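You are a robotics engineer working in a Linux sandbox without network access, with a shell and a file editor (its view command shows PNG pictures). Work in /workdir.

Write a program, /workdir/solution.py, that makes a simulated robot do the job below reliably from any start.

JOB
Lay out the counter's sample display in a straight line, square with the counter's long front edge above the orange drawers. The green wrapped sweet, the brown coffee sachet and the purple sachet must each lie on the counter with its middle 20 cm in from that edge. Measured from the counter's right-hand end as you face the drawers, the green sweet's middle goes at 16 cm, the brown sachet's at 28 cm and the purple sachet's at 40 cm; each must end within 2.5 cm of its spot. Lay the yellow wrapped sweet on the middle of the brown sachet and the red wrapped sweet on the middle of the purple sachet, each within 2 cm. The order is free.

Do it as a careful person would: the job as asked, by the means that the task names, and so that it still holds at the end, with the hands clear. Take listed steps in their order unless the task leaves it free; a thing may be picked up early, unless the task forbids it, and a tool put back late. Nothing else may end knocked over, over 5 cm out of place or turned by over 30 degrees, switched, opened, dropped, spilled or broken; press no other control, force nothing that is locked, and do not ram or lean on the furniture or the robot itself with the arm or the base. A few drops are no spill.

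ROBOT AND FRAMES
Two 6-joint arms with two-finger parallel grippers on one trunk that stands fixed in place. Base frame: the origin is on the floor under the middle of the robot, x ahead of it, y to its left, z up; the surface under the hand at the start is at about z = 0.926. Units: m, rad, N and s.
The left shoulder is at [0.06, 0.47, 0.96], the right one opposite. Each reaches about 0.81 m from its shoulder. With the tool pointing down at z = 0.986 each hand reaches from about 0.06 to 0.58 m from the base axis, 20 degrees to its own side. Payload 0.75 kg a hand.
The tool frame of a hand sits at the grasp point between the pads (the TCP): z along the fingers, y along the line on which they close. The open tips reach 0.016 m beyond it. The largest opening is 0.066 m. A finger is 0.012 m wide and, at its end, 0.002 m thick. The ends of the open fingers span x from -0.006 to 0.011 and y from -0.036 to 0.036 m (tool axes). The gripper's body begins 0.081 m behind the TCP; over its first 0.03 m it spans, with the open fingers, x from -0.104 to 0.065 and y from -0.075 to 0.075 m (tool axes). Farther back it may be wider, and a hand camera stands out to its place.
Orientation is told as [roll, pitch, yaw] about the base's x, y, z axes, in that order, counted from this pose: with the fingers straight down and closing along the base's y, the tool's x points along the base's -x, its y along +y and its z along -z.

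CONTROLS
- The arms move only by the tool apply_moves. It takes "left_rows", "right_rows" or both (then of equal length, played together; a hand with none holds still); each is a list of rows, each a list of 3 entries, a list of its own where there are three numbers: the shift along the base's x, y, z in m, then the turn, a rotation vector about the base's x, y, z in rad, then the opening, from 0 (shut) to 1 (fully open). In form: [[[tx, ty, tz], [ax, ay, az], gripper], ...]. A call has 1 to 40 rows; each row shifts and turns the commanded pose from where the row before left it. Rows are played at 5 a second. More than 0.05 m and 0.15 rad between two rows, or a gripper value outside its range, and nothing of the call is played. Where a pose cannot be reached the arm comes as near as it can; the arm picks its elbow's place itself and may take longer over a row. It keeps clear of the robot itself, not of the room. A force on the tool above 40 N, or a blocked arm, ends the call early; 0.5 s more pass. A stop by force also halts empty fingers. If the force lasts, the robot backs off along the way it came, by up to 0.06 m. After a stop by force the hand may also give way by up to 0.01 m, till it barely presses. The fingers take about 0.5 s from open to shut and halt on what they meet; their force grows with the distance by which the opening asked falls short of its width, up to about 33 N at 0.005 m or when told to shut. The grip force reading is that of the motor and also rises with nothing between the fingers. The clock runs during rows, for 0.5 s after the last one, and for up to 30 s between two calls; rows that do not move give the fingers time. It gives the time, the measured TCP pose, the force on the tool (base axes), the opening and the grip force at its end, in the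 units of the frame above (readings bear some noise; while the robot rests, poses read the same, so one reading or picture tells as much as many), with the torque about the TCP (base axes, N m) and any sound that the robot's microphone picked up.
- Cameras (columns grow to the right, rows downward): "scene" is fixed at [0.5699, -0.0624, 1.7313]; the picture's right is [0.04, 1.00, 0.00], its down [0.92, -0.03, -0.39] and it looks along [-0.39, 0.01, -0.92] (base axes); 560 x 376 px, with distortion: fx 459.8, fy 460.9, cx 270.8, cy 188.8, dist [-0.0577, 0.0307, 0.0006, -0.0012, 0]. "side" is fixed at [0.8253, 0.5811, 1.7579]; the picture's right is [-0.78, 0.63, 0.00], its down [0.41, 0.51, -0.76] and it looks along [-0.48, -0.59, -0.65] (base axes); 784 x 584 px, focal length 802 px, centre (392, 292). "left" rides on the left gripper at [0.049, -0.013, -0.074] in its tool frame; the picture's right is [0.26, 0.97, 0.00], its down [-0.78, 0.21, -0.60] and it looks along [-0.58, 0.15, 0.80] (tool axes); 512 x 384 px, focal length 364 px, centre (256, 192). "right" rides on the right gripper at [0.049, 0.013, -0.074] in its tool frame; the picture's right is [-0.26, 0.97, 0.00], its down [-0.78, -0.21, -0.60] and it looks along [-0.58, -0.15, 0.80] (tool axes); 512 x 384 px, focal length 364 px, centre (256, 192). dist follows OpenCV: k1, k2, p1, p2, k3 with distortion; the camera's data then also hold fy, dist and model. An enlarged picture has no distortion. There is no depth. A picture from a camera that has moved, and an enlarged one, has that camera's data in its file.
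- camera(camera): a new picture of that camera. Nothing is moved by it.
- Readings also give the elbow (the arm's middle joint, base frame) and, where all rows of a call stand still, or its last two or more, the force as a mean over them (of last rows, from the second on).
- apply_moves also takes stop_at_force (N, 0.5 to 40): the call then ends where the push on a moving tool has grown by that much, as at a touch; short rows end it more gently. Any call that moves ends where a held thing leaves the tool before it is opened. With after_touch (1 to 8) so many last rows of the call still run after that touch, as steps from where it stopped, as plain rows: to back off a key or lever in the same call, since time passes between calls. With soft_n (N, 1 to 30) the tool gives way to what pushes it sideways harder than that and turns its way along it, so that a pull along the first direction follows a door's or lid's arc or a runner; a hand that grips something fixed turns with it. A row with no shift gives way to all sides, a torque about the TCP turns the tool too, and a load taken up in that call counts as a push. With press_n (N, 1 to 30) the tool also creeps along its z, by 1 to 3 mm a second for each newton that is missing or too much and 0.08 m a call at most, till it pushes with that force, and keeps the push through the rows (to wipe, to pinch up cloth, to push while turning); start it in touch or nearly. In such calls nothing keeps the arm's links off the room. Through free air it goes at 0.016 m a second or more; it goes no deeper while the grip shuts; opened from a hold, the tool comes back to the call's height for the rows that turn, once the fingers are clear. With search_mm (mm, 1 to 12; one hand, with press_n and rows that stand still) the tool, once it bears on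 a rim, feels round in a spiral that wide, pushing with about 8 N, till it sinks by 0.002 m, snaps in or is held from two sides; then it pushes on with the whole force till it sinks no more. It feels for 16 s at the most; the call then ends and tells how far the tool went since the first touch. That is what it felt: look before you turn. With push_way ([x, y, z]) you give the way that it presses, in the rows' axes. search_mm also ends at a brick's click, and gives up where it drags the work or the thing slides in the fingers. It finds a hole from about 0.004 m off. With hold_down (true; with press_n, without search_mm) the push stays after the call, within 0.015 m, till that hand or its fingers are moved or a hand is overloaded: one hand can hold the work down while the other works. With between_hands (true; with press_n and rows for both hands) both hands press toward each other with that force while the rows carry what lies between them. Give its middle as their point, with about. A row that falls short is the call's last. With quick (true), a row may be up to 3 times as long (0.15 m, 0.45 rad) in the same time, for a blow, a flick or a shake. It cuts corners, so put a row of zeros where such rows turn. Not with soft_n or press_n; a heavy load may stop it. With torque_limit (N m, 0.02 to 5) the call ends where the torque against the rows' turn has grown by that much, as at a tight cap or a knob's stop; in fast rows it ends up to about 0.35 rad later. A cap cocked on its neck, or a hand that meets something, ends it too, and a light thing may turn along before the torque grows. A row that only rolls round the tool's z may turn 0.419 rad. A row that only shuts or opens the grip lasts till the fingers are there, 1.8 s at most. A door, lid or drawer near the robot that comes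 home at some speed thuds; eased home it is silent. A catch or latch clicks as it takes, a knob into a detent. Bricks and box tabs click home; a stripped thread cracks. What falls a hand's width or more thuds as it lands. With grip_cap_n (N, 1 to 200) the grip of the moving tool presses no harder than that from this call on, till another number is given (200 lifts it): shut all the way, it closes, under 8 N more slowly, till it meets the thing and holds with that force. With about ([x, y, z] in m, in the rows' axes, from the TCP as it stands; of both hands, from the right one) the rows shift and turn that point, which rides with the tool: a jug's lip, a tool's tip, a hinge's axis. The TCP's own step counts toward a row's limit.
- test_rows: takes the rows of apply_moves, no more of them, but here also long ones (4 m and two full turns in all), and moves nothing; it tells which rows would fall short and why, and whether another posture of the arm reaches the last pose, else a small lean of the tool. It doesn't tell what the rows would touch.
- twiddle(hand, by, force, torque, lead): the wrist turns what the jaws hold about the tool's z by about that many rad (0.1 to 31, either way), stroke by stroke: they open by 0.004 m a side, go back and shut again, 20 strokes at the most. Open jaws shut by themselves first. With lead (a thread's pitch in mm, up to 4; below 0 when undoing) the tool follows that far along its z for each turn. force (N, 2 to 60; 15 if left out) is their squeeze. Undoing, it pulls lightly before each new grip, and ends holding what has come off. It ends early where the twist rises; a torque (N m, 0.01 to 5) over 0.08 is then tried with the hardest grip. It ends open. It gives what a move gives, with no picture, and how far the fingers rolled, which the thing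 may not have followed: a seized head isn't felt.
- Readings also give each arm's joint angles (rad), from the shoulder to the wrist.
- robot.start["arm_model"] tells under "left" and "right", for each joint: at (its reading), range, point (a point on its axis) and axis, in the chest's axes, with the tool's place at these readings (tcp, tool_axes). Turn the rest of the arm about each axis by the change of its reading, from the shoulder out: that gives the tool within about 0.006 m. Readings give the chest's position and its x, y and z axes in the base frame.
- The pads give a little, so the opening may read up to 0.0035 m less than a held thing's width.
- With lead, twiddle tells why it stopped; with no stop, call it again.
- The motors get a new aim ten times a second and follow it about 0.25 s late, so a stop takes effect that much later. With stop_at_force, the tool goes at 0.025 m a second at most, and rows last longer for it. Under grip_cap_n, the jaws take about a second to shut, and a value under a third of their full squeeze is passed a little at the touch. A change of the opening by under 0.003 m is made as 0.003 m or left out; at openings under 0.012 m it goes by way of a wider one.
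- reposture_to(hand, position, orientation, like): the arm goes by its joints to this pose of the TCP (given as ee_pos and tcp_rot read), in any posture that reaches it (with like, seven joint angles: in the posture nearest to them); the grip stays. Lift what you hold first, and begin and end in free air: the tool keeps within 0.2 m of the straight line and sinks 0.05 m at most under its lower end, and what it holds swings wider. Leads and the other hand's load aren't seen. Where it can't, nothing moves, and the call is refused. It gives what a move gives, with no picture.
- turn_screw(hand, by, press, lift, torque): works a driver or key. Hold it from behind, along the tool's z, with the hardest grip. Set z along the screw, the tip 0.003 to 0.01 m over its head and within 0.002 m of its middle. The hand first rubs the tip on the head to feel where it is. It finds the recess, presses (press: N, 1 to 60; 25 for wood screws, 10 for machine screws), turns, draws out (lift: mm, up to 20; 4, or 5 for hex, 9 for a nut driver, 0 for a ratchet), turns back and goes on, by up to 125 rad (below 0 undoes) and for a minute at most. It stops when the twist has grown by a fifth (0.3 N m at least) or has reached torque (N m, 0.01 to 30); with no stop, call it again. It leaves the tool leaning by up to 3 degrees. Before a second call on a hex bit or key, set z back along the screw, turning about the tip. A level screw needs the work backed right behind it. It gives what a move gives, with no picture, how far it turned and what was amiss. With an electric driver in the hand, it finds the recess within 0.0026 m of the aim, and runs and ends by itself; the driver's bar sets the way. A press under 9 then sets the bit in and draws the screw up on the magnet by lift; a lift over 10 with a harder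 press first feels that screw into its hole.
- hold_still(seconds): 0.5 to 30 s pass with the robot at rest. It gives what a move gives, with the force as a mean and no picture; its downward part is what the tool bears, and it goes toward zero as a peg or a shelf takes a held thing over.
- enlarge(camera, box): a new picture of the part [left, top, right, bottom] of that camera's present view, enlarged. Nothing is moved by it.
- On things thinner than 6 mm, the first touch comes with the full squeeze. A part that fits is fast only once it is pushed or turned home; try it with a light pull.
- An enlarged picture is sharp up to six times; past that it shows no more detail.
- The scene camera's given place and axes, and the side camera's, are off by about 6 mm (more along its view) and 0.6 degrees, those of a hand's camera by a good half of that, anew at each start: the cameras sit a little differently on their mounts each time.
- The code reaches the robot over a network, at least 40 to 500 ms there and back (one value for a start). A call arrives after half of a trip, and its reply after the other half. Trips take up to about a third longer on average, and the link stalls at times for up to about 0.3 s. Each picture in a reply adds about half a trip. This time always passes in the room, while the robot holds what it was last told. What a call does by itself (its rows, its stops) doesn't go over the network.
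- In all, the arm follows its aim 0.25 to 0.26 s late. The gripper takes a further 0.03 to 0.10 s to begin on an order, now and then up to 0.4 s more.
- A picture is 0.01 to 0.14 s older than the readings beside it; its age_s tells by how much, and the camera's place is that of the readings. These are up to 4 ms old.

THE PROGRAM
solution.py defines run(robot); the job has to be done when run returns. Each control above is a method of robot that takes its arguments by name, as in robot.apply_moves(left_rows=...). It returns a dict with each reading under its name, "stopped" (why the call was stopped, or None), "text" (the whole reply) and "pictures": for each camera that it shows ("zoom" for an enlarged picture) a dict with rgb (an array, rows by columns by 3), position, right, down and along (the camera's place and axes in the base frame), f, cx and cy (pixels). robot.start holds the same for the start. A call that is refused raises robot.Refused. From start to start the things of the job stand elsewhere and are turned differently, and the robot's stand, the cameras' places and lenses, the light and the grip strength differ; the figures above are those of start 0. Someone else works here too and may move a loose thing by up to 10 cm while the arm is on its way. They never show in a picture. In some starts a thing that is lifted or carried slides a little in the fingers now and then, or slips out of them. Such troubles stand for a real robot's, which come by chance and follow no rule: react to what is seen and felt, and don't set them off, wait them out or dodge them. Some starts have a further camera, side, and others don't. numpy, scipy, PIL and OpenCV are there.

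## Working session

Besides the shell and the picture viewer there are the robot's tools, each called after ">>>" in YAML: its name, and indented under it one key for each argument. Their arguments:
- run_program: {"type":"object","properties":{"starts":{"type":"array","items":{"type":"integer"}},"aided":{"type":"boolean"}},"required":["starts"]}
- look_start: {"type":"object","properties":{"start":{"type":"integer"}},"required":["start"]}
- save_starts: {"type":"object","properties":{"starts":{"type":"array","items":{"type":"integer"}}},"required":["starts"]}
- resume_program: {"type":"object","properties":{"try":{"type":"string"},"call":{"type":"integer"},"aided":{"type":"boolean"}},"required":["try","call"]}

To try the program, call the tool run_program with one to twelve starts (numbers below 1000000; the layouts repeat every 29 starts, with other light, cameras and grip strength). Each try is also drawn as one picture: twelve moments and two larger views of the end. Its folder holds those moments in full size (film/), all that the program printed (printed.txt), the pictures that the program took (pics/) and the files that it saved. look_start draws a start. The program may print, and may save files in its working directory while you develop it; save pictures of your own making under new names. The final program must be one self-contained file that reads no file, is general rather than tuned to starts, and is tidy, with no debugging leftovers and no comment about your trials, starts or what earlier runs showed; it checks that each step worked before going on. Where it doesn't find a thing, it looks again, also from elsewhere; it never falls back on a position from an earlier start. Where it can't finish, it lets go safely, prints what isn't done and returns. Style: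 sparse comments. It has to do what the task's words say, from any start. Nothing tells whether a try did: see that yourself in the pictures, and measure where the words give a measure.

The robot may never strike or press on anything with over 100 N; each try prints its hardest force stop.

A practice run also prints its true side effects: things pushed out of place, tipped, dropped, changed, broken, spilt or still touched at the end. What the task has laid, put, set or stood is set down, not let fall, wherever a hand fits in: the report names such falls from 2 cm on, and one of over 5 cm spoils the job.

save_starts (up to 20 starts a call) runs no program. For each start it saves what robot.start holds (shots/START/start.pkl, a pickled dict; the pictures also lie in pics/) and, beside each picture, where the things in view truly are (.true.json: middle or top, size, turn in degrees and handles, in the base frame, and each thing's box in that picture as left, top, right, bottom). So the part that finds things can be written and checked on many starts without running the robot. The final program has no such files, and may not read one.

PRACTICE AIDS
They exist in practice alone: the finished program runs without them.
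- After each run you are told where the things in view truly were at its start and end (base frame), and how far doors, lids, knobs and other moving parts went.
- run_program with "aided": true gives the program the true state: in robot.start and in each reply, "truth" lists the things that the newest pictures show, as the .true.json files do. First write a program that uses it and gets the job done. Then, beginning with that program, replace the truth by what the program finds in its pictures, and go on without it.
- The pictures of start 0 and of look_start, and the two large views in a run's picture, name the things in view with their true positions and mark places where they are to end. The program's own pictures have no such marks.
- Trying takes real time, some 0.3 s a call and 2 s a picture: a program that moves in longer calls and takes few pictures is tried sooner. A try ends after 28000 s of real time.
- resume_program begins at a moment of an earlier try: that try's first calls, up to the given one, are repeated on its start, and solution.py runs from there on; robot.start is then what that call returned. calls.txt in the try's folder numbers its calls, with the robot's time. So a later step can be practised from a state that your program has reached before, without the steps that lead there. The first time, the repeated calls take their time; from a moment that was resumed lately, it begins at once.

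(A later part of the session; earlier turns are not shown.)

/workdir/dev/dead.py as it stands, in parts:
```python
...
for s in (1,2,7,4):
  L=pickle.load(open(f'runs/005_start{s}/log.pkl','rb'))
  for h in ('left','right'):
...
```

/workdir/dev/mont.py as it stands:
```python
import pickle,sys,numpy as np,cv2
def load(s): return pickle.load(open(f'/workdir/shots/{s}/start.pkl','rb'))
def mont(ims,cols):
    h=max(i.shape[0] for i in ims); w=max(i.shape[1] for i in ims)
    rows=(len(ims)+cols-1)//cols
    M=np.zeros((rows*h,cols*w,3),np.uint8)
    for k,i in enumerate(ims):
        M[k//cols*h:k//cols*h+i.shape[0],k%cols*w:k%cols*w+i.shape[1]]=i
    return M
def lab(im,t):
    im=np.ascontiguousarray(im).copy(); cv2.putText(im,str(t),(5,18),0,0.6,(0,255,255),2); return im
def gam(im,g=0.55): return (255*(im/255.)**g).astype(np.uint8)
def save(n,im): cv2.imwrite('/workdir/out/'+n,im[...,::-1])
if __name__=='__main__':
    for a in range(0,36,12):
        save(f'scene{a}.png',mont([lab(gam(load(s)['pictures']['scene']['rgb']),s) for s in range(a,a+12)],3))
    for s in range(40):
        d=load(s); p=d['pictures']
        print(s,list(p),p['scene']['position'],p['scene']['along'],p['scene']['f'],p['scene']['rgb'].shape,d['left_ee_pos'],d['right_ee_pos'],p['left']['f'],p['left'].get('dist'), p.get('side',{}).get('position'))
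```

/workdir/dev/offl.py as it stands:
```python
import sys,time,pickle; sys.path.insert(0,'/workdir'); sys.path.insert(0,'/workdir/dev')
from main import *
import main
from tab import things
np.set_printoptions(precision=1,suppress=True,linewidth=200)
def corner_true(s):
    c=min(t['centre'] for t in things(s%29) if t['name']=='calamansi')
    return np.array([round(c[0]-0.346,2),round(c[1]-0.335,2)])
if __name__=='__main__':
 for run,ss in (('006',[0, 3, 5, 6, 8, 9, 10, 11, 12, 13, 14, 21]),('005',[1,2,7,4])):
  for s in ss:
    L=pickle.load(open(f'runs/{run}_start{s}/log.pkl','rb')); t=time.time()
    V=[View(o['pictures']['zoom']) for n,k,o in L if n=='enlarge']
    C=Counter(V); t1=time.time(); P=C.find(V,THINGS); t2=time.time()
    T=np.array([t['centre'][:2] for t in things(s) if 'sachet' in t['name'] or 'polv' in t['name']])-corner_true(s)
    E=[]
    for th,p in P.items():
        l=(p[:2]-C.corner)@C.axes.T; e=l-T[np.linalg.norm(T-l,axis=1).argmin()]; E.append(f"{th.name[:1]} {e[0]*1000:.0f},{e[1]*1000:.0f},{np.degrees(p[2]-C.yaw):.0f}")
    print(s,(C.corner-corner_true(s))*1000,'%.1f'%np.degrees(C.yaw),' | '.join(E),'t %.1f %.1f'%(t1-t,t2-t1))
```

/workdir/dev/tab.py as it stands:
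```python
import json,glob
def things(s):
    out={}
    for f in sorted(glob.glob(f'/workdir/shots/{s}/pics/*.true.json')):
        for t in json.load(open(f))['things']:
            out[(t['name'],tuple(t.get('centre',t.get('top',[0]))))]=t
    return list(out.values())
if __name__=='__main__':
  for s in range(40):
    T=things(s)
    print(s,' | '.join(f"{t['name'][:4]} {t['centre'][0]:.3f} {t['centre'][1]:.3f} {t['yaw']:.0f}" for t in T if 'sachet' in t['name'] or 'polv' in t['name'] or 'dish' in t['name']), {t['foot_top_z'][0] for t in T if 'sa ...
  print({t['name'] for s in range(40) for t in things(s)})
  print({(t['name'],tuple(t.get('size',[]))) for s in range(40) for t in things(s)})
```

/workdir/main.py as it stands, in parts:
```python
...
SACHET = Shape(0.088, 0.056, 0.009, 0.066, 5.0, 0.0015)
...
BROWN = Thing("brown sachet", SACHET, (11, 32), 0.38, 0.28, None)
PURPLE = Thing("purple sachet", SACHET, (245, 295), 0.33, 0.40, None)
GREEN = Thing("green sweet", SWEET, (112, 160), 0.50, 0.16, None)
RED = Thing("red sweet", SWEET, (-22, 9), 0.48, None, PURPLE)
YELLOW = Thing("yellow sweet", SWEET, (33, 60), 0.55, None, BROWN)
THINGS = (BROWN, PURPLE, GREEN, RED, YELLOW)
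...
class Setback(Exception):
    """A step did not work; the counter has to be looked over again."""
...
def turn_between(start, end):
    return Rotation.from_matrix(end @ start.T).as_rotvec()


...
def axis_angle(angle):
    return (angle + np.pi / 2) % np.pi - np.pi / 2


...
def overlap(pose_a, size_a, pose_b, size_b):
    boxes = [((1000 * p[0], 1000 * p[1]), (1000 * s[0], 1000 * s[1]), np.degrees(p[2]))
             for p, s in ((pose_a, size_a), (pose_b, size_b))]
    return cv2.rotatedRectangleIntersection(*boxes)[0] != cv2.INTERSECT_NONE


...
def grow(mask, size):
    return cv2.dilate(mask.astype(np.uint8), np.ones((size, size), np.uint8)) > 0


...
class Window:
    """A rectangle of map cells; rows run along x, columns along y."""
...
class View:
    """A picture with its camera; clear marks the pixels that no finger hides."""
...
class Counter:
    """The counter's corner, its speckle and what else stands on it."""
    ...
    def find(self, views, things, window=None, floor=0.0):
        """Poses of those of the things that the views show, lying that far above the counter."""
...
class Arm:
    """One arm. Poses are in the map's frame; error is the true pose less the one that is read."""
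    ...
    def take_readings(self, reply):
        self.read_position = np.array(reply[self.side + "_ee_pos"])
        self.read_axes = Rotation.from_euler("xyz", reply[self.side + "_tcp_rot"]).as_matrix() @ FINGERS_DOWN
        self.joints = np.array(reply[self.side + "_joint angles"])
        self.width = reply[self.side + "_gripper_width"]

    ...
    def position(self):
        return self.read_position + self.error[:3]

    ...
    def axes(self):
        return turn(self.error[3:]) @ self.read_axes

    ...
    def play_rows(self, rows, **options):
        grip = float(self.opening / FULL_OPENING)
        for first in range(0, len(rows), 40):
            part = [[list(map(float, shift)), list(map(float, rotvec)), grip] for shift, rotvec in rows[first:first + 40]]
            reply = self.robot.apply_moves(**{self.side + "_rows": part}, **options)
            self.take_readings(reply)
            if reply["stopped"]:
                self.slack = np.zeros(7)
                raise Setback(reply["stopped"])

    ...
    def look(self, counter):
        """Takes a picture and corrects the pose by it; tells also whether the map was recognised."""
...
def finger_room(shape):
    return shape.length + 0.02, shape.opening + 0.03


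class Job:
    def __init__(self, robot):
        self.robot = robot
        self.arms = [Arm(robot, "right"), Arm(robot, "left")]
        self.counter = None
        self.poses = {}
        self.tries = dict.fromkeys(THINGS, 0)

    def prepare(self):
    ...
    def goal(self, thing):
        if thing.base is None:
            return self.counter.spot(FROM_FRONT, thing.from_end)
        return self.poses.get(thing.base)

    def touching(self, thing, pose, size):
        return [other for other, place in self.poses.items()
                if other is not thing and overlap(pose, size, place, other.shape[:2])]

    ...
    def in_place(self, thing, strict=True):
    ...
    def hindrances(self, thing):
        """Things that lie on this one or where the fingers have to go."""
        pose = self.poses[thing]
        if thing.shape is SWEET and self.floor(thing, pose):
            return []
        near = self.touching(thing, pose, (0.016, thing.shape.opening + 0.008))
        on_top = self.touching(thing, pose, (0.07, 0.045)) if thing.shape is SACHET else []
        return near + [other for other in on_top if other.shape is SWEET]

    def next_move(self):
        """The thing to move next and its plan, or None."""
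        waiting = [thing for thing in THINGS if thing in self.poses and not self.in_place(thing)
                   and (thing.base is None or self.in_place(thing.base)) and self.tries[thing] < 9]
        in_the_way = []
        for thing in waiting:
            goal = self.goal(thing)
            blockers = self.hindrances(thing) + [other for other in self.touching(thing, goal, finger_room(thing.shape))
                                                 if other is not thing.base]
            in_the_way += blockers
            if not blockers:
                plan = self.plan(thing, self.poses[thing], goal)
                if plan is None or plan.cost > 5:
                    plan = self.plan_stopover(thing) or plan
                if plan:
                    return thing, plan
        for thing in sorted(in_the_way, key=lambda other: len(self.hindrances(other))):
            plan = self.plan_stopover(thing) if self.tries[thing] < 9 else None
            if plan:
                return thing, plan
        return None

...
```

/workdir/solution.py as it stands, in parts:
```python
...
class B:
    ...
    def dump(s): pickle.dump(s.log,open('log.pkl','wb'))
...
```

View /workdir/out/a.png

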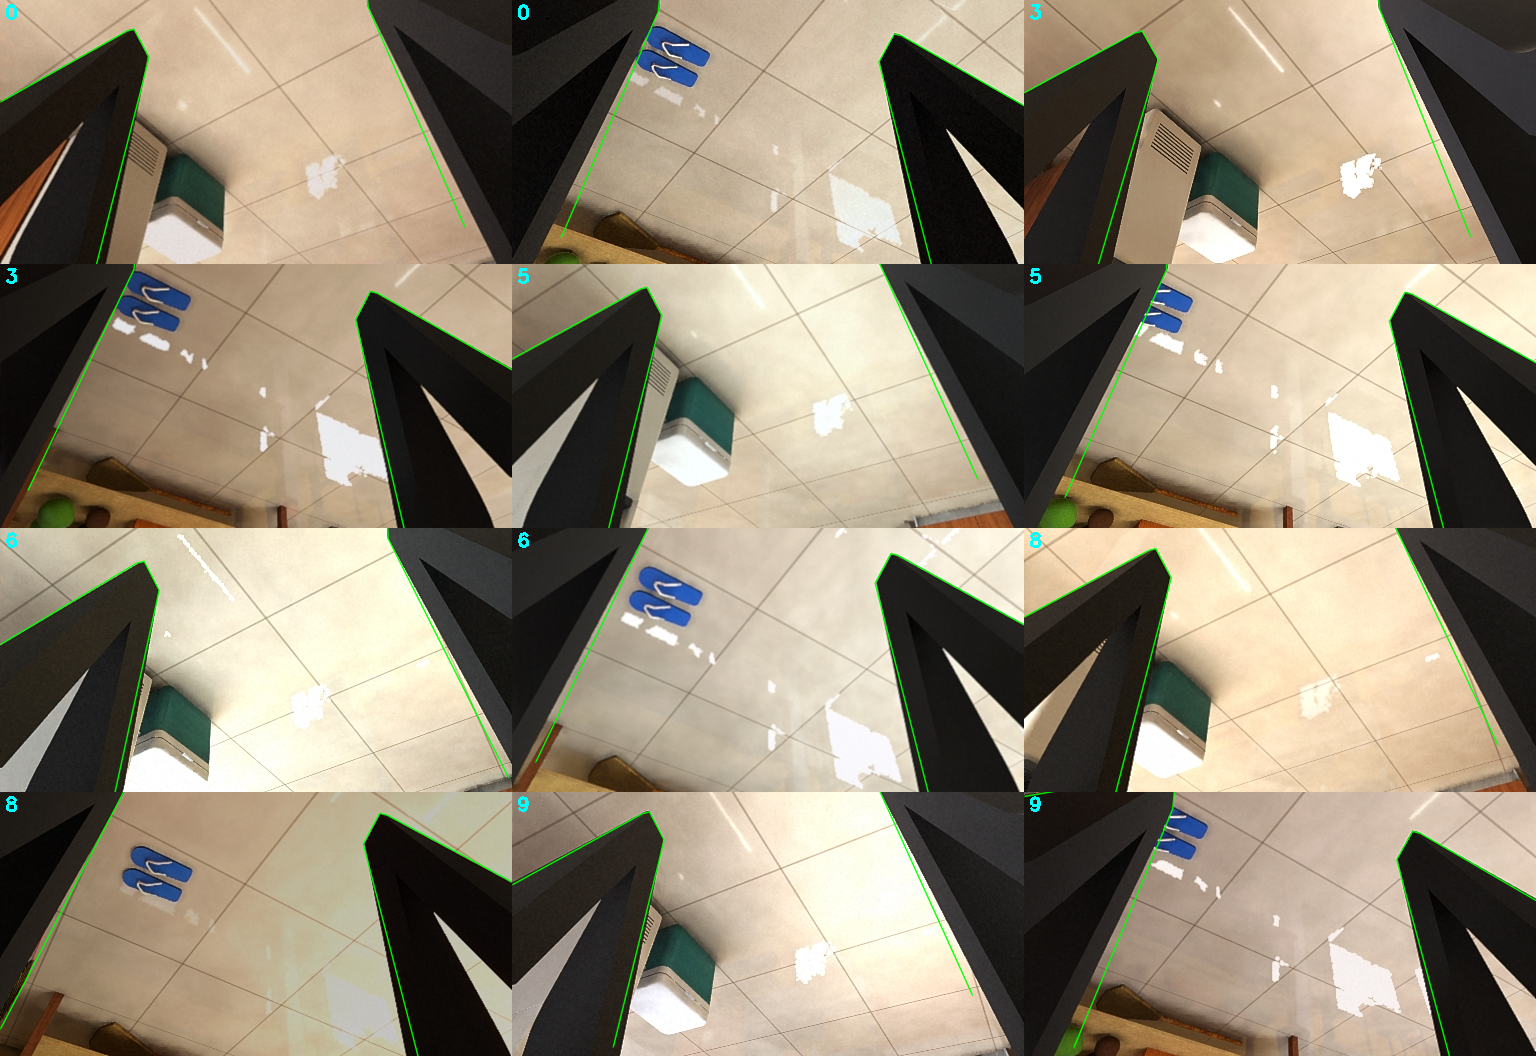

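```bash
cd /workdir && cat > dev/d4.py <<'E'
import sys; sys.path.insert(0,'/workdir/dev')
from offl import *
from mont import *
class Fake:
    def __init__(s,start): s.start=start; s.pic=None
    def camera(s,camera): return s.pic
for s in [1,2,7,4]:
    L=pickle.load(open(f'runs/005_start{s}/log.pkl','rb'))
    V=[View(o['pictures']['zoom']) for n,k,o in L if n=='enlarge']
    C=Counter(V); P=C.find(V,THINGS)
    R=Fake(load(s)); last=None; arms={k:Arm(R,k) for k in('left','right')}
    for n,k,o in L:
        if n=='apply_moves': last=o
        if n=='camera' and k['camera'] in('left','right'):
            A=arms[k['camera']]; A.take_readings(last); R.pic=o; t=time.time()
            v,ok=A.look(C); t1=time.time()-t
            th=min(P,key=lambda x:np.linalg.norm(P[x][:2]-A.position[:2]))
            F=C.find([v],[th],Window(P[th],0.085)).get(th)
            print(s,A.side[0],ok,A.error[:3]*1000,np.degrees(A.error[3:]),'tip %.0f'%(A.tip_height*1000),th.name[:3],None if F is None else ((F-P[th])[:2]*1000,round(np.degrees(axis_angle(F[2]-P[th][2])),1)),'t %.2f %.2f'%(t1,time.time()-t-t1))
E
python3 dev/d4.py
cat > dev/d5.py <<'E'
import sys; sys.path.insert(0,'/workdir/dev')
from offl import *
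from mont import *
class Fake:
    def __init__(s,start): s.start=start; s.pic=None
for s in range(29):
    J=Job(Fake(load(s)))
    C=Counter.__new__(Counter); C.window=Window(); C.corner=corner_true(s); C.yaw=0; C.axes=np.eye(2)
    l=C.window.xy-C.corner
    C.clutter=grow((l[...,0]>0.305)&(l[...,1]>0.18)&(l[...,1]<0.48),21)
    J.counter=C
    T=[t for t in things(s) if 'sachet' in t['name']]+[t for t in things(s) if 'polv' in t['name']]
    J.poses={th:np.r_[t['centre'][:2],0 if th.shape is SACHET else np.pi/2-0.01] for th,t in zip((BROWN,PURPLE,GREEN,YELLOW,RED),T)}
    out=[]; t=time.time()
    for _ in range(14):
        if all(J.in_place(x) for x in THINGS): break
        m=J.next_move()
        if m is None: out.append('STUCK'); break
        th,p=m; J.tries[th]+=1; J.poses[th]=p.goal.copy()
        out.append(f"{th.name[0]}{'' if J.in_place(th) else '*'}:{p.arm.side[0].upper()} y{np.degrees(p.pick_yaw):.0f} l{np.degrees(p.lean):.0f} r{np.degrees(p.roll):.0f} c{p.cost:.1f}")
    print(s,' | '.join(out),'t%.1f'%(time.time()-t))
E
python3 dev/d5.py
```

```text
1 l True [9.1 3.9 1.7] [-4.5  3.   0.5] tip 105 bro None t 0.26 0.04
1 l True [9.  3.8 1.6] [-4.5  3.   1.1] tip 58 bro (array([-0.,  0.]), np.float64(-0.0)) t 0.28 0.04
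1 l True [8.9 3.6 1.6] [-4.4  2.7  1.4] tip 31 bro (array([-1.5,  0.3]), np.float64(-1.2)) t 0.20 0.04
1 l True [6.  0.1 3.2] [-4.4  2.7  1.2] tip 110 pur (array([1., 0.]), np.float64(0.0)) t 0.51 0.04
1 l True [ 6.1 -0.2  2.8] [-4.4  2.5  1.8] tip 66 pur (array([ 1., -0.]), np.float64(-0.0)) t 0.40 0.06
1 l True [ 6.5 -0.5  2.4] [-4.2  2.4  2.2] tip 32 pur (array([0., 0.]), np.float64(0.0)) t 0.28 0.04
1 r True [ 8.5 -1.7 -0.1] [-0.8  0.2  1.9] tip 108 gre None t 0.43 0.03
1 r True [ 8.5 -1.7 -0.2] [-0.9  0.2  1.8] tip 64 gre (array([0.6, 3.4]), np.float64(1.0)) t 0.33 0.03
1 r True [ 8.6 -1.6 -0.2] [-0.8  0.3  1.8] tip 32 gre (array([0.6, 4.4]), np.float64(1.0)) t 0.25 0.03
1 r True [ 7.8 -0.9  1.9] [-0.6  0.9  1.7] tip 112 yel (array([0.3, 2.1]), np.float64(-1.2)) t 0.53 0.03
1 r True [ 7.7 -1.4  2. ] [-0.7  0.8  1.6] tip 70 yel (array([-0.,  3.]), np.float64(0.0)) t 0.42 0.03
1 r True [ 8.  -1.4  2.1] [-0.7  0.8  1.6] tip 37 yel (array([0., 3.]), np.float64(-0.0)) t 0.32 0.03
1 r True [11.5  4.8  2.1] [-0.3  0.7  1.8] tip 119 red (array([-5. , -2.9]), np.float64(11.4)) t 0.34 0.03
1 r True [11.6  4.5  2. ] [-0.3  0.7  1.8] tip 120 red (array([-3. , -1.5]), np.float64(5.3)) t 0.34 0.04
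1 r True [11.8  4.7  2. ] [-0.3  0.8  1.8] tip 119 red (array([-3. , -1.6]), np.float64(5.8)) t 0.33 0.03
2 l True [-6.7 12.2  4.9] [ 2.4  2.1 -2.5] tip 110 bro None t 0.47 0.04
2 l True [-6.6 12.3  4.9] [ 2.4  2.  -2.4] tip 62 bro (array([1.4, 0.7]), np.float64(-1.1)) t 0.38 0.04
2 l True [-6.2 12.1  5.1] [ 2.4  2.  -2.2] tip 34 bro (array([ 1., -0.]), np.float64(0.0)) t 0.24 0.04
2 l True [-6.8  9.6  7.8] [ 0.4  2.4 -3.5] tip 120 pur (array([2.2, 0.5]), np.float64(-0.9)) t 0.46 0.04
2 l True [-7.   9.   7.4] [ 0.6  2.5 -3.2] tip 63 pur (array([2., 0.]), np.float64(0.0)) t 0.37 0.04
2 l True [-6.8  9.   7. ] [ 0.5  2.4 -3.2] tip 37 pur (array([1., 0.]), np.float64(0.0)) t 0.32 0.04
2 r True [-4.7  9.4 -5. ] [-1.  -1.9  1.2] tip 101 gre None t 0.35 0.04
2 r True [-5.   9.  -4.7] [-1.2 -1.9  1.4] tip 57 gre (array([0.5, 5.1]), np.float64(1.3)) t 0.27 0.03
2 r True [-5.1  9.  -4.4] [-1.3 -1.7  1.6] tip 26 gre (array([0.5, 4.3]), np.float64(1.3)) t 0.20 0.03
2 r True [-3.8  7.2 -4.5] [-1.2 -1.5  1.3] tip 105 yel (array([0., 2.]), np.float64(0.0)) t 0.45 0.04
2 r True [-3.9  6.9 -4.3] [-1.1 -1.4  1.5] tip 61 yel (array([0., 2.]), np.float64(0.0)) t 0.35 0.03
2 r True [-4.   7.  -4.4] [-1.1 -1.4  1.8] tip 29 yel (array([0. , 2.6]), np.float64(0.0)) t 0.26 0.03
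2 r True [-1.7  0.8 -3.3] [-1.6 -1.9  1.1] tip 103 red (array([-1., -1.]), np.float64(0.0)) t 0.23 0.03
2 r True [-1.7  0.7 -3.8] [-1.4 -1.7  1.4] tip 56 red (array([-0.4, -1.1]), np.float64(-1.0)) t 0.18 0.03
2 r True [-1.3  0.7 -3.3] [-1.3 -1.4  1.3] tip 35 red (array([-0.4, -2. ]), np.float64(-0.9)) t 0.15 0.03
7 l True [6.8 2.7 1.9] [ 0.2 -0.5  0.1] tip 105 bro None t 0.36 0.05
7 l True [6.5 2.7 2. ] [ 0.2 -0.6 -0.2] tip 63 bro (array([ 2., -0.]), np.float64(-0.0)) t 0.36 0.05
7 l True [6.5 2.6 1.7] [ 0.1 -0.7 -0.2] tip 34 bro (array([ 1., -0.]), np.float64(-0.0)) t 0.25 0.05
7 l True [7.7 5.2 1.9] [ 0.4 -0.6 -0.1] tip 110 pur (array([1.5, 0.5]), np.float64(-1.3)) t 0.55 0.04
7 l True [7.6 5.  1.6] [ 0.4 -0.6 -0.2] tip 68 pur (array([1.1, 0. ]), np.float64(0.0)) t 0.44 0.05
7 l True [7.7 5.2 1.4] [ 0.3 -0.6 -0.4] tip 32 pur (array([0.8, 0. ]), np.float64(0.0)) t 0.32 0.04
7 r True [ 7.6 13.9  1. ] [ 1.5  0.6 -5.5] tip 109 gre None t 0.35 0.03
7 r True [ 7.8 13.7  1.3] [ 1.4  0.6 -5.5] tip 66 gre (array([2., 5.]), np.float64(3.8)) t 0.28 0.03
7 r True [ 8.6 13.9  0.5] [ 1.3  1.1 -5.2] tip 31 gre (array([1.9, 3.9]), np.float64(3.5)) t 0.23 0.03
7 r True [ 9.3 10.9 -1.6] [ 1.1 -1.2 -5.5] tip 112 yel (array([1.6, 3.7]), np.float64(3.5)) t 0.57 0.03
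7 r True [ 8.7 11.  -2. ] [ 1.  -1.4 -5.5] tip 65 yel (array([0.7, 2. ]), np.float64(1.6)) t 0.41 0.04
7 r True [ 8.8 11.  -2. ] [ 0.9 -1.4 -5.5] tip 32 yel (array([0., 3.]), np.float64(0.0)) t 0.33 0.04
7 r True [ 3.4  4.5 -3.4] [ 0.6 -1.6 -5.4] tip 108 red (array([ 0.2, -0.9]), np.float64(-0.5)) t 0.14 0.03
7 r True [ 2.9  3.8 -3.7] [ 0.8 -1.8 -5.3] tip 61 red (array([ 0.4, -1. ]), np.float64(1.0)) t 0.13 0.04
7 r True [ 3.   3.7 -3.7] [ 0.9 -1.8 -5.3] tip 30 red (array([ 0.4, -1. ]), np.float64(1.0)) t 0.11 0.03
4 l True [18.  -0.8  8.2] [ 2.6 -2.9  0.2] tip 112 bro None t 0.37 0.05
4 l True [18.6 -1.4  7.8] [ 2.8 -3.  -0.5] tip 63 bro (array([ 1., -0.]), np.float64(-0.0)) t 0.35 0.05
4 l True [18.2 -2.6  7.7] [ 2.8 -3.  -0.9] tip 38 bro (array([ 0.3, -1. ]), np.float64(2.0)) t 0.26 0.04
4 l True [20.3  2.3  4.8] [ 3.7 -2.4 -1. ] tip 111 pur (array([ 1., -0.]), np.float64(-0.0)) t 0.65 0.05
4 l True [20.1  2.2  4.9] [ 3.6 -2.3 -1.7] tip 67 pur (array([1., 0.]), np.float64(-0.1)) t 0.48 0.05
4 l True [19.9  1.9  5.2] [ 3.5 -2.2 -2.1] tip 35 pur None t 0.42 0.05
4 r True [19.7  7.4 -2.9] [-1.8 -3.4 -2.7] tip 103 gre None t 0.32 0.03
4 r True [19.1  7.  -3.1] [-1.9 -3.4 -2. ] tip 57 gre (array([0.9, 6.3]), np.float64(2.6)) t 0.28 0.03
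4 r True [18.6  7.  -3.1] [-1.8 -3.1 -1.3] tip 27 gre (array([0.8, 5. ]), np.float64(1.4)) t 0.21 0.03
4 r True [24.7  5.8 -0.8] [-2.2 -4.8 -2.7] tip 108 yel (array([-0.3,  2.1]), np.float64(1.1)) t 0.46 0.03
4 r True [24.3  5.6 -1. ] [-2.  -4.7 -2. ] tip 64 yel (array([0., 3.]), np.float64(-0.0)) t 0.36 0.03
4 r True [24.   5.7 -1. ] [-2.  -4.6 -1.5] tip 31 yel (array([0. , 3.9]), np.float64(-0.0)) t 0.28 0.04
4 r True [25.6 -0.4  0.2] [-3.2 -4.5 -2.9] tip 111 red (array([-0.,  0.]), np.float64(-0.0)) t 0.23 0.03
4 r True [25.6 -0.6  0.3] [-3.  -4.4 -2.2] tip 66 red (array([-0., -0.]), np.float64(-0.0)) t 0.21 0.03
4 r True [25.3 -0.3  0.4] [-3.  -4.3 -1.6] tip 32 red (array([-0., -1.]), np.float64(0.0)) t 0.19 0.03
0 g:R y89 l10 r0 c0.4 | b*:L y0 l18 r0 c0.7 | b:R y0 l18 r0 c0.6 | p:L y0 l18 r0 c0.8 | r:R y-91 l31 r9 c3.8 | y:R y89 l18 r0 c0.6 t0.3
1 b:L y0 l31 r-9 c2.3 | p:L y0 l10 r0 c0.3 | r:L y-91 l31 r0 c2.9 | y:R y89 l31 r0 c1.2 | b*:R y0 l31 r0 c1.2 | g:R y89 l18 r0 c0.6 | y*:R y0 l31 r0 c1.2 | b:R y0 l31 r0 c1.2 | y:R y0 l31 r0 c1.2 t0.6
2 b:R y0 l31 r0 c2.4 | p:L y0 l18 r0 c0.8 | g:R y-91 l0 r0 c0.0 | r:R y89 l31 r9 c3.8 | y:R y89 l18 r0 c0.6 t0.0
3 p:L y0 l18 r0 c0.8 | g:R y89 l10 r0 c0.3 | b*:L y0 l0 r0 c0.2 | b:R y0 l18 r0 c0.6 | r:R y89 l31 r9 c3.7 | y:R y-91 l18 r0 c0.6 t0.6
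4 b:R y0 l31 r0 c2.0 | p:L y0 l18 r0 c0.8 | g:R y-91 l0 r0 c0.0 | r:R y89 l31 r9 c3.8 | y:R y-91 l18 r0 c0.6 t0.0
5 b:L y0 l31 r-9 c3.8 | p:L y0 l18 r0 c0.7 | g:R y89 l10 r0 c0.4 | r*:R y89 l31 r0 c1.3 | r:L y0 l25 r0 c1.0 | y:R y89 l31 r5 c2.1 t0.3
6 b*:L y0 l10 r0 c0.4 | b:R y0 l18 r0 c0.6 | p:L y0 l18 r0 c0.8 | g:R y-91 l0 r0 c0.0 | r:R y89 l31 r9 c3.8 | y:R y89 l18 r0 c0.6 t0.2
7 b:R y0 l31 r0 c1.1 | p:L y0 l18 r0 c0.8 | g:R y-91 l0 r0 c0.0 | r:R y89 l31 r9 c3.8 | y:R y-91 l18 r0 c0.6 t0.0
8 b:L y0 l25 r0 c1.1 | p:L y0 l0 r0 c0.0 | g:R y89 l18 r0 c0.6 | r*:R y89 l0 r0 c0.1 | r:L y0 l18 r0 c0.7 | y:R y89 l31 r9 c2.6 t0.3
9 b*:L y0 l18 r0 c0.8 | b:R y0 l31 r0 c2.1 | p:L y0 l18 r0 c0.8 | g:R y-91 l0 r0 c0.0 | r:R y89 l31 r9 c3.8 | y:R y89 l18 r0 c0.6 t0.2
10 b:L y0 l31 r-9 c2.3 | p:L y0 l10 r0 c0.3 | g:R y-91 l0 r0 c0.3 | r:L y-91 l31 r0 c2.6 | y:R y89 l31 r0 c1.2 t0.0
11 b:L y0 l31 r-9 c3.8 | p:L y0 l18 r0 c0.7 | g:R y89 l10 r0 c0.4 | r*:R y89 l10 r0 c0.6 | r:L y0 l25 r0 c1.1 | y:R y89 l31 r5 c2.1 t0.3
12 b:R y0 l18 r0 c0.9 | p:L y0 l18 r0 c0.8 | g:R y-91 l0 r0 c0.0 | r:R y89 l31 r9 c3.8 | y:R y-91 l18 r0 c0.6 t0.0
13 b*:L y0 l18 r0 c0.6 | b:R y0 l31 r0 c1.6 | p:L y0 l31 r0 c1.2 | g:R y-91 l0 r0 c0.0 | r*:R y-91 l25 r0 c1.0 | r:L y0 l31 r0 c1.2 | y:R y89 l25 r0 c1.0 t0.4
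14 b*:L y0 l0 r0 c0.0 | b:R y0 l31 r0 c1.1 | p:L y0 l18 r0 c0.8 | g:R y-91 l0 r0 c0.0 | r:R y89 l31 r9 c3.8 | y:R y89 l18 r0 c0.6 t0.2
15 b:R y0 l31 r0 c1.4 | p:L y0 l18 r0 c0.8 | g:R y-91 l0 r0 c0.0 | r:R y-91 l31 r9 c3.8 | y:R y89 l18 r0 c0.6 t0.0
16 g:R y-91 l0 r0 c0.0 | y*:R y-91 l0 r0 c0.0 | b*:L y0 l0 r0 c0.3 | b:R y0 l18 r0 c0.6 | p:L y0 l18 r0 c0.8 | r:R y89 l31 r9 c3.8 | y:R y0 l18 r0 c0.6 t0.4
17 g:R y89 l18 r0 c0.8 | b*:L y0 l0 r0 c0.2 | b:R y0 l18 r0 c0.6 | p:L y0 l18 r0 c0.8 | r:R y-91 l31 r9 c3.8 | y:R y-91 l18 r0 c0.6 t0.3
18 b:L y0 l31 r-9 c3.8 | p:L y0 l18 r0 c0.7 | g:R y89 l10 r0 c0.4 | r*:R y89 l10 r0 c0.6 | r:L y0 l25 r0 c1.1 | y:R y-91 l31 r5 c2.1 t0.3
19 b:L y0 l31 r-9 c2.3 | p:L y0 l10 r0 c0.3 | g:R y-91 l0 r0 c0.1 | r*:R y89 l0 r0 c0.1 | r:L y0 l18 r0 c0.7 | y:R y-91 l31 r0 c1.2 t0.3
20 b:L y0 l31 r-9 c3.8 | p:L y0 l18 r0 c0.7 | g:R y89 l10 r0 c0.4 | r*:R y89 l31 r0 c1.6 | r:L y0 l18 r0 c0.7 | y:R y89 l31 r5 c2.1 t0.2
21 b:R y0 l31 r0 c3.2 | p:L y0 l31 r-9 c2.7 | r:R y89 l31 r9 c2.7 | y*:R y-91 l0 r0 c0.0 | g:R y-91 l0 r0 c0.0 | y:R y0 l18 r0 c0.6 t0.4
22 b:L y0 l31 r-9 c3.8 | p:L y0 l18 r0 c0.7 | g:R y-91 l10 r0 c0.4 | r*:R y89 l10 r0 c0.6 | r:L y0 l25 r0 c1.1 | y:R y89 l31 r5 c2.1 t0.3
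23 g:R y-91 l0 r0 c0.0 | b:R y0 l31 r0 c1.2 | p:L y0 l31 r-5 c1.7 | r:R y89 l31 r5 c1.7 | y:R y-91 l0 r0 c0.1 t0.0
24 b:L y0 l31 r-9 c3.8 | p:L y0 l18 r0 c0.7 | g:R y89 l10 r0 c0.4 | r*:R y89 l10 r0 c0.6 | r:L y0 l25 r0 c1.1 | y:R y89 l31 r5 c2.1 t0.3
25 b*:L y0 l0 r0 c0.2 | b:R y0 l18 r0 c0.6 | p:L y0 l18 r0 c0.8 | g:R y-91 l0 r0 c0.0 | r:R y89 l31 r9 c3.7 | y:R y-91 l18 r0 c0.6 t0.2
26 b:L y0 l31 r-9 c2.3 | p:L y0 l10 r0 c0.3 | g:R y-91 l0 r0 c0.0 | r*:R y89 l0 r0 c0.1 | r:L y0 l18 r0 c0.7 | y:R y89 l31 r0 c1.2 t0.2
27 b*:L y0 l0 r0 c0.2 | b:R y0 l18 r0 c0.6 | p:L y0 l18 r0 c0.8 | g:R y-91 l0 r0 c0.0 | r:R y89 l31 r9 c3.8 | y:R y-91 l18 r0 c0.6 t0.1
28 b:R y0 l25 r0 c1.0 | p:L y0 l18 r0 c0.8 | g:R y-91 l0 r0 c0.0 | r:R y89 l31 r9 c3.8 | y:R y-91 l18 r0 c0.6 t0.0
```

```bash
cd /workdir && python3 - <<'E'
s=open('main.py').read()
old=s[s.index("            blockers = self.hindrances(thing) + [other"):s.index("            in_the_way += blockers")]
new='''            blockers = self.hindrances(thing) + self.occupants(thing, goal)
'''
s=s.replace(old,new)
s=s.replace('''    def next_move(self):''','''    def occupants(self, thing, goal):
        """Things that lie at the goal, or that could no longer be picked up once it is filled."""
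        hemmed_in = [other for other, pose in self.poses.items() if other is not thing and not self.in_place(other)
                     and overlap(pose, finger_track(other.shape), goal, finger_room(thing.shape))]
        return [other for other in self.touching(thing, goal, finger_room(thing.shape)) + hemmed_in
                if other is not thing.base]

    def next_move(self):''')
s=s.replace("near = self.touching(thing, pose, (0.016, thing.shape.opening + 0.008))","near = self.touching(thing, pose, finger_track(thing.shape))")
s=s.replace('''class Job:''','''def finger_track(shape):
    return 0.016, shape.opening + 0.008


class Job:''')
open('main.py','w').write(s)
E
python3 dev/d5.py | sed -n '2p;17p;22p'
cat > dev/dbg.py <<'E'


import pickle as _pk, time as _tm, traceback as _tb
np.set_printoptions(precision=1, suppress=True, linewidth=220)
_run = run
_T = [0.0]
_LOG = []
_F = []


def _p(*a):
    if not _F:
        _F.append(open("notes.txt", "w"))
    print("%6.1f #%d" % (_T[0], len(_LOG)), *a, file=_F[0], flush=True)


class _Proxy:
    def __init__(s, r):
        s._r = r
        s.start = r.start
        s.Refused = r.Refused

    def __getattr__(s, n):
        f = getattr(s._r, n)

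        def g(**k):
            try:
                o = f(**k)
            except Exception as e:
                _p("REFUSED", n, e)
                raise
            _T[0] = o.get("time", _T[0])
            q = dict(o)
            if q.get("pictures"):
                q["pictures"] = {c: dict(p, rgb=cv2.imencode(".jpg", np.asarray(p["rgb"]), [1, 97])[1]) for c, p in q["pictures"].items()}
            _LOG.append((n, k, q))
            if o.get("stopped"):
                _p("STOPPED", o["stopped"])
            if "sound" in o.get("text", "") or "thud" in o.get("text", ""):
                _p("SOUND", [l for l in o["text"].split("\n") if "sound" in l or "thud" in l])
            return o
        return g


def _wrap(cls, name, after):
    f = getattr(cls, name)

    def g(self, *a, **k):
        r = f(self, *a, **k)
        after(self, r, *a, **k)
        return r
    setattr(cls, name, g)


def _st(a):
    o = [q for n, k, q in _LOG if n == "apply_moves"][-1]
    return "%s tip %.1f w %.1f F %s g %.1f" % (a.side[0], 1000 * a.tip_height, 1000 * a.width, np.array(o[a.side + "_ft_force"]), o[a.side + "_grasp_force"])


def _pp(p):
    return "None" if p is None else "(%.1f %.1f %.0f)" % (1000 * p[0], 1000 * p[1], np.degrees(p[2]))


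_wrap(Arm, "move", lambda a, r, position, axes=None, step=0: _p("  move", position * 1000, "miss", (a.position - position) * 1000,
      "" if axes is None else np.degrees(turn_between(axes, a.axes)), _st(a)))
_wrap(Arm, "look", lambda a, r, c: _p("  look", r[1], a.error[:3] * 1000, np.degrees(a.error[3:]), "tip %.1f" % (1000 * a.tip_height)))
_wrap(Arm, "feel_play", lambda a, r: _p("play", a.side, a.play * 1000))
_wrap(Arm, "calibrate_mount", lambda a, r: _p("mount", a.side, (a.mount - a.nominal_mount) * 1000))
_wrap(Arm, "set_grip", lambda a, r, *x, **k: _p("  grip", x, k, _st(a)))
_wrap(Counter, "find", lambda c, r, v, t, *x: _p("  find" if x else "SURVEY", " ".join(
    th.name[0] + _pp(None if th not in r else r[th] if x else np.r_[(r[th][:2] - c.corner) @ c.axes.T, r[th][2] - c.yaw]) for th in t)))
_wrap(Job, "next_move", lambda j, m: _p("MOVE", m and "%s %s yaw %.0f lean %.0f roll %.0f cost %.1f from %s to %s" % (
    m[0].name, m[1].arm.side, *np.degrees([m[1].pick_yaw, m[1].lean, m[1].roll]), m[1].cost, _pp(j.poses[m[0]]), _pp(m[1].goal))))
_init = Setback.__init__
Setback.__init__ = lambda s, *a: (_init(s, *a), _p("SETBACK", *a))[0]


def run(robot):
    try:
        _run(_Proxy(robot))
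    except Exception:
        _p(_tb.format_exc())
        raise
    finally:
        _p("END")
        _pk.dump((dict(robot.start), _LOG), open("log.pkl", "wb"))
E
cat main.py dev/dbg.py > solution.py
```

```text
1 g*:R y89 l18 r0 c0.6 | b:L y0 l31 r-9 c2.3 | p:L y0 l10 r0 c0.3 | r:L y-91 l31 r0 c2.9 | g:R y0 l0 r0 c0.0 | y:R y89 l31 r0 c1.2 t0.3
16 g:R y-91 l0 r0 c0.0 | y*:R y-91 l0 r0 c0.0 | b*:L y0 l0 r0 c0.3 | b:R y0 l18 r0 c0.6 | p:L y0 l18 r0 c0.8 | r:R y89 l31 r9 c3.8 | y:R y0 l18 r0 c0.6 t0.4
21 b:R y0 l31 r0 c3.2 | p:L y0 l31 r-9 c2.7 | r:R y89 l31 r9 c2.7 | y*:R y-91 l0 r0 c0.0 | g:R y-91 l0 r0 c0.0 | y:R y0 l18 r0 c0.6 t0.4
```

>>> run_program:
  starts: [2]

```text
start 2: the program ran to its end; ended at 458 s after 306 calls; force stops 0; side effects: none; picture: runs/007_start2/film.png
truly, at the start (base frame, m): coffee sachet middle [0.294, 0.064, 0.93], turned -90.0 degrees; halo-halo counter top [0.58, 0.7, 0.926], turned -90.0 degrees; ube powder sachet middle [0.432, 0.182, 0.93], turned -90.0 degrees; wrapped polvoron middle [0.268, -0.12, 0.932], turned -90.0 degrees; wrapped polvoron middle [0.27, -0.238, 0.932], turned -90.0 degrees; wrapped polvoron middle [0.399, -0.277, 0.932], turned -90.0 degrees; calamansi middle [0.577, -0.116, 0.943], turned -137.0 degrees; calamansi middle [0.583, -0.075, 0.943], turned 57.0 degrees; calamansi middle [0.576, -0.015, 0.943], turned -75.0 degrees; calamansi middle [0.594, 0.017, 0.943], turned 105.0 degrees; calamansi middle [0.606, 0.048, 0.943], turned 157.0 degrees; calamansi middle [0.598, -0.041, 0.943], turned -124.0 degrees; calamansi middle [0.616, -0.079, 0.943], turned -139.0 degrees; calamansi middle [0.631, -0.109, 0.943], turned -4.0 degrees; calamansi middle [0.613, -0.012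, 0.943], turned -169.0 degrees; calamansi middle [0.633, 0.071, 0.943], turned 60.0 degrees
truly, at the end (base frame, m): coffee sachet middle [0.424, -0.076, 0.93], turned -89.0 degrees; halo-halo counter top [0.58, 0.7, 0.926], turned -90.0 degrees; ube powder sachet middle [0.429, 0.043, 0.93], turned -90.0 degrees; wrapped polvoron middle [0.425, -0.192, 0.932], turned 0.0 degrees; wrapped polvoron middle [0.416, -0.074, 0.941], turned -178.0 degrees; wrapped polvoron middle [0.432, 0.043, 0.941], turned 179.0 degrees; halo-halo glass middle [0.58, 0.65, 0.992], turned -90.0 degrees; ice cube middle [0.61, 0.496, 0.953], turned -90.0 degrees; ice bowl middle [0.61, 0.48, 0.955], turned -90.0 degrees; ice cube middle [0.61, 0.464, 0.953], turned -90.0 degrees; halo-halo glass middle [0.61, 0.75, 0.992], turned -90.0 degrees
truly, parts that move: linen drawer slides from 0 (shut) to 370 (open) mm: 0 at the start, 0 to 0 on the way, 0 at the end
Looking again: the brown sachet is not where it was
Looking again: stopped in row 6 (right hand): the held thing left the tool; the commanded pose is now the measured one
Looking again: the fingers do not get down beside the red sweet
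Looking again: the fingers did not close on the red sweet
The display is laid out.
```

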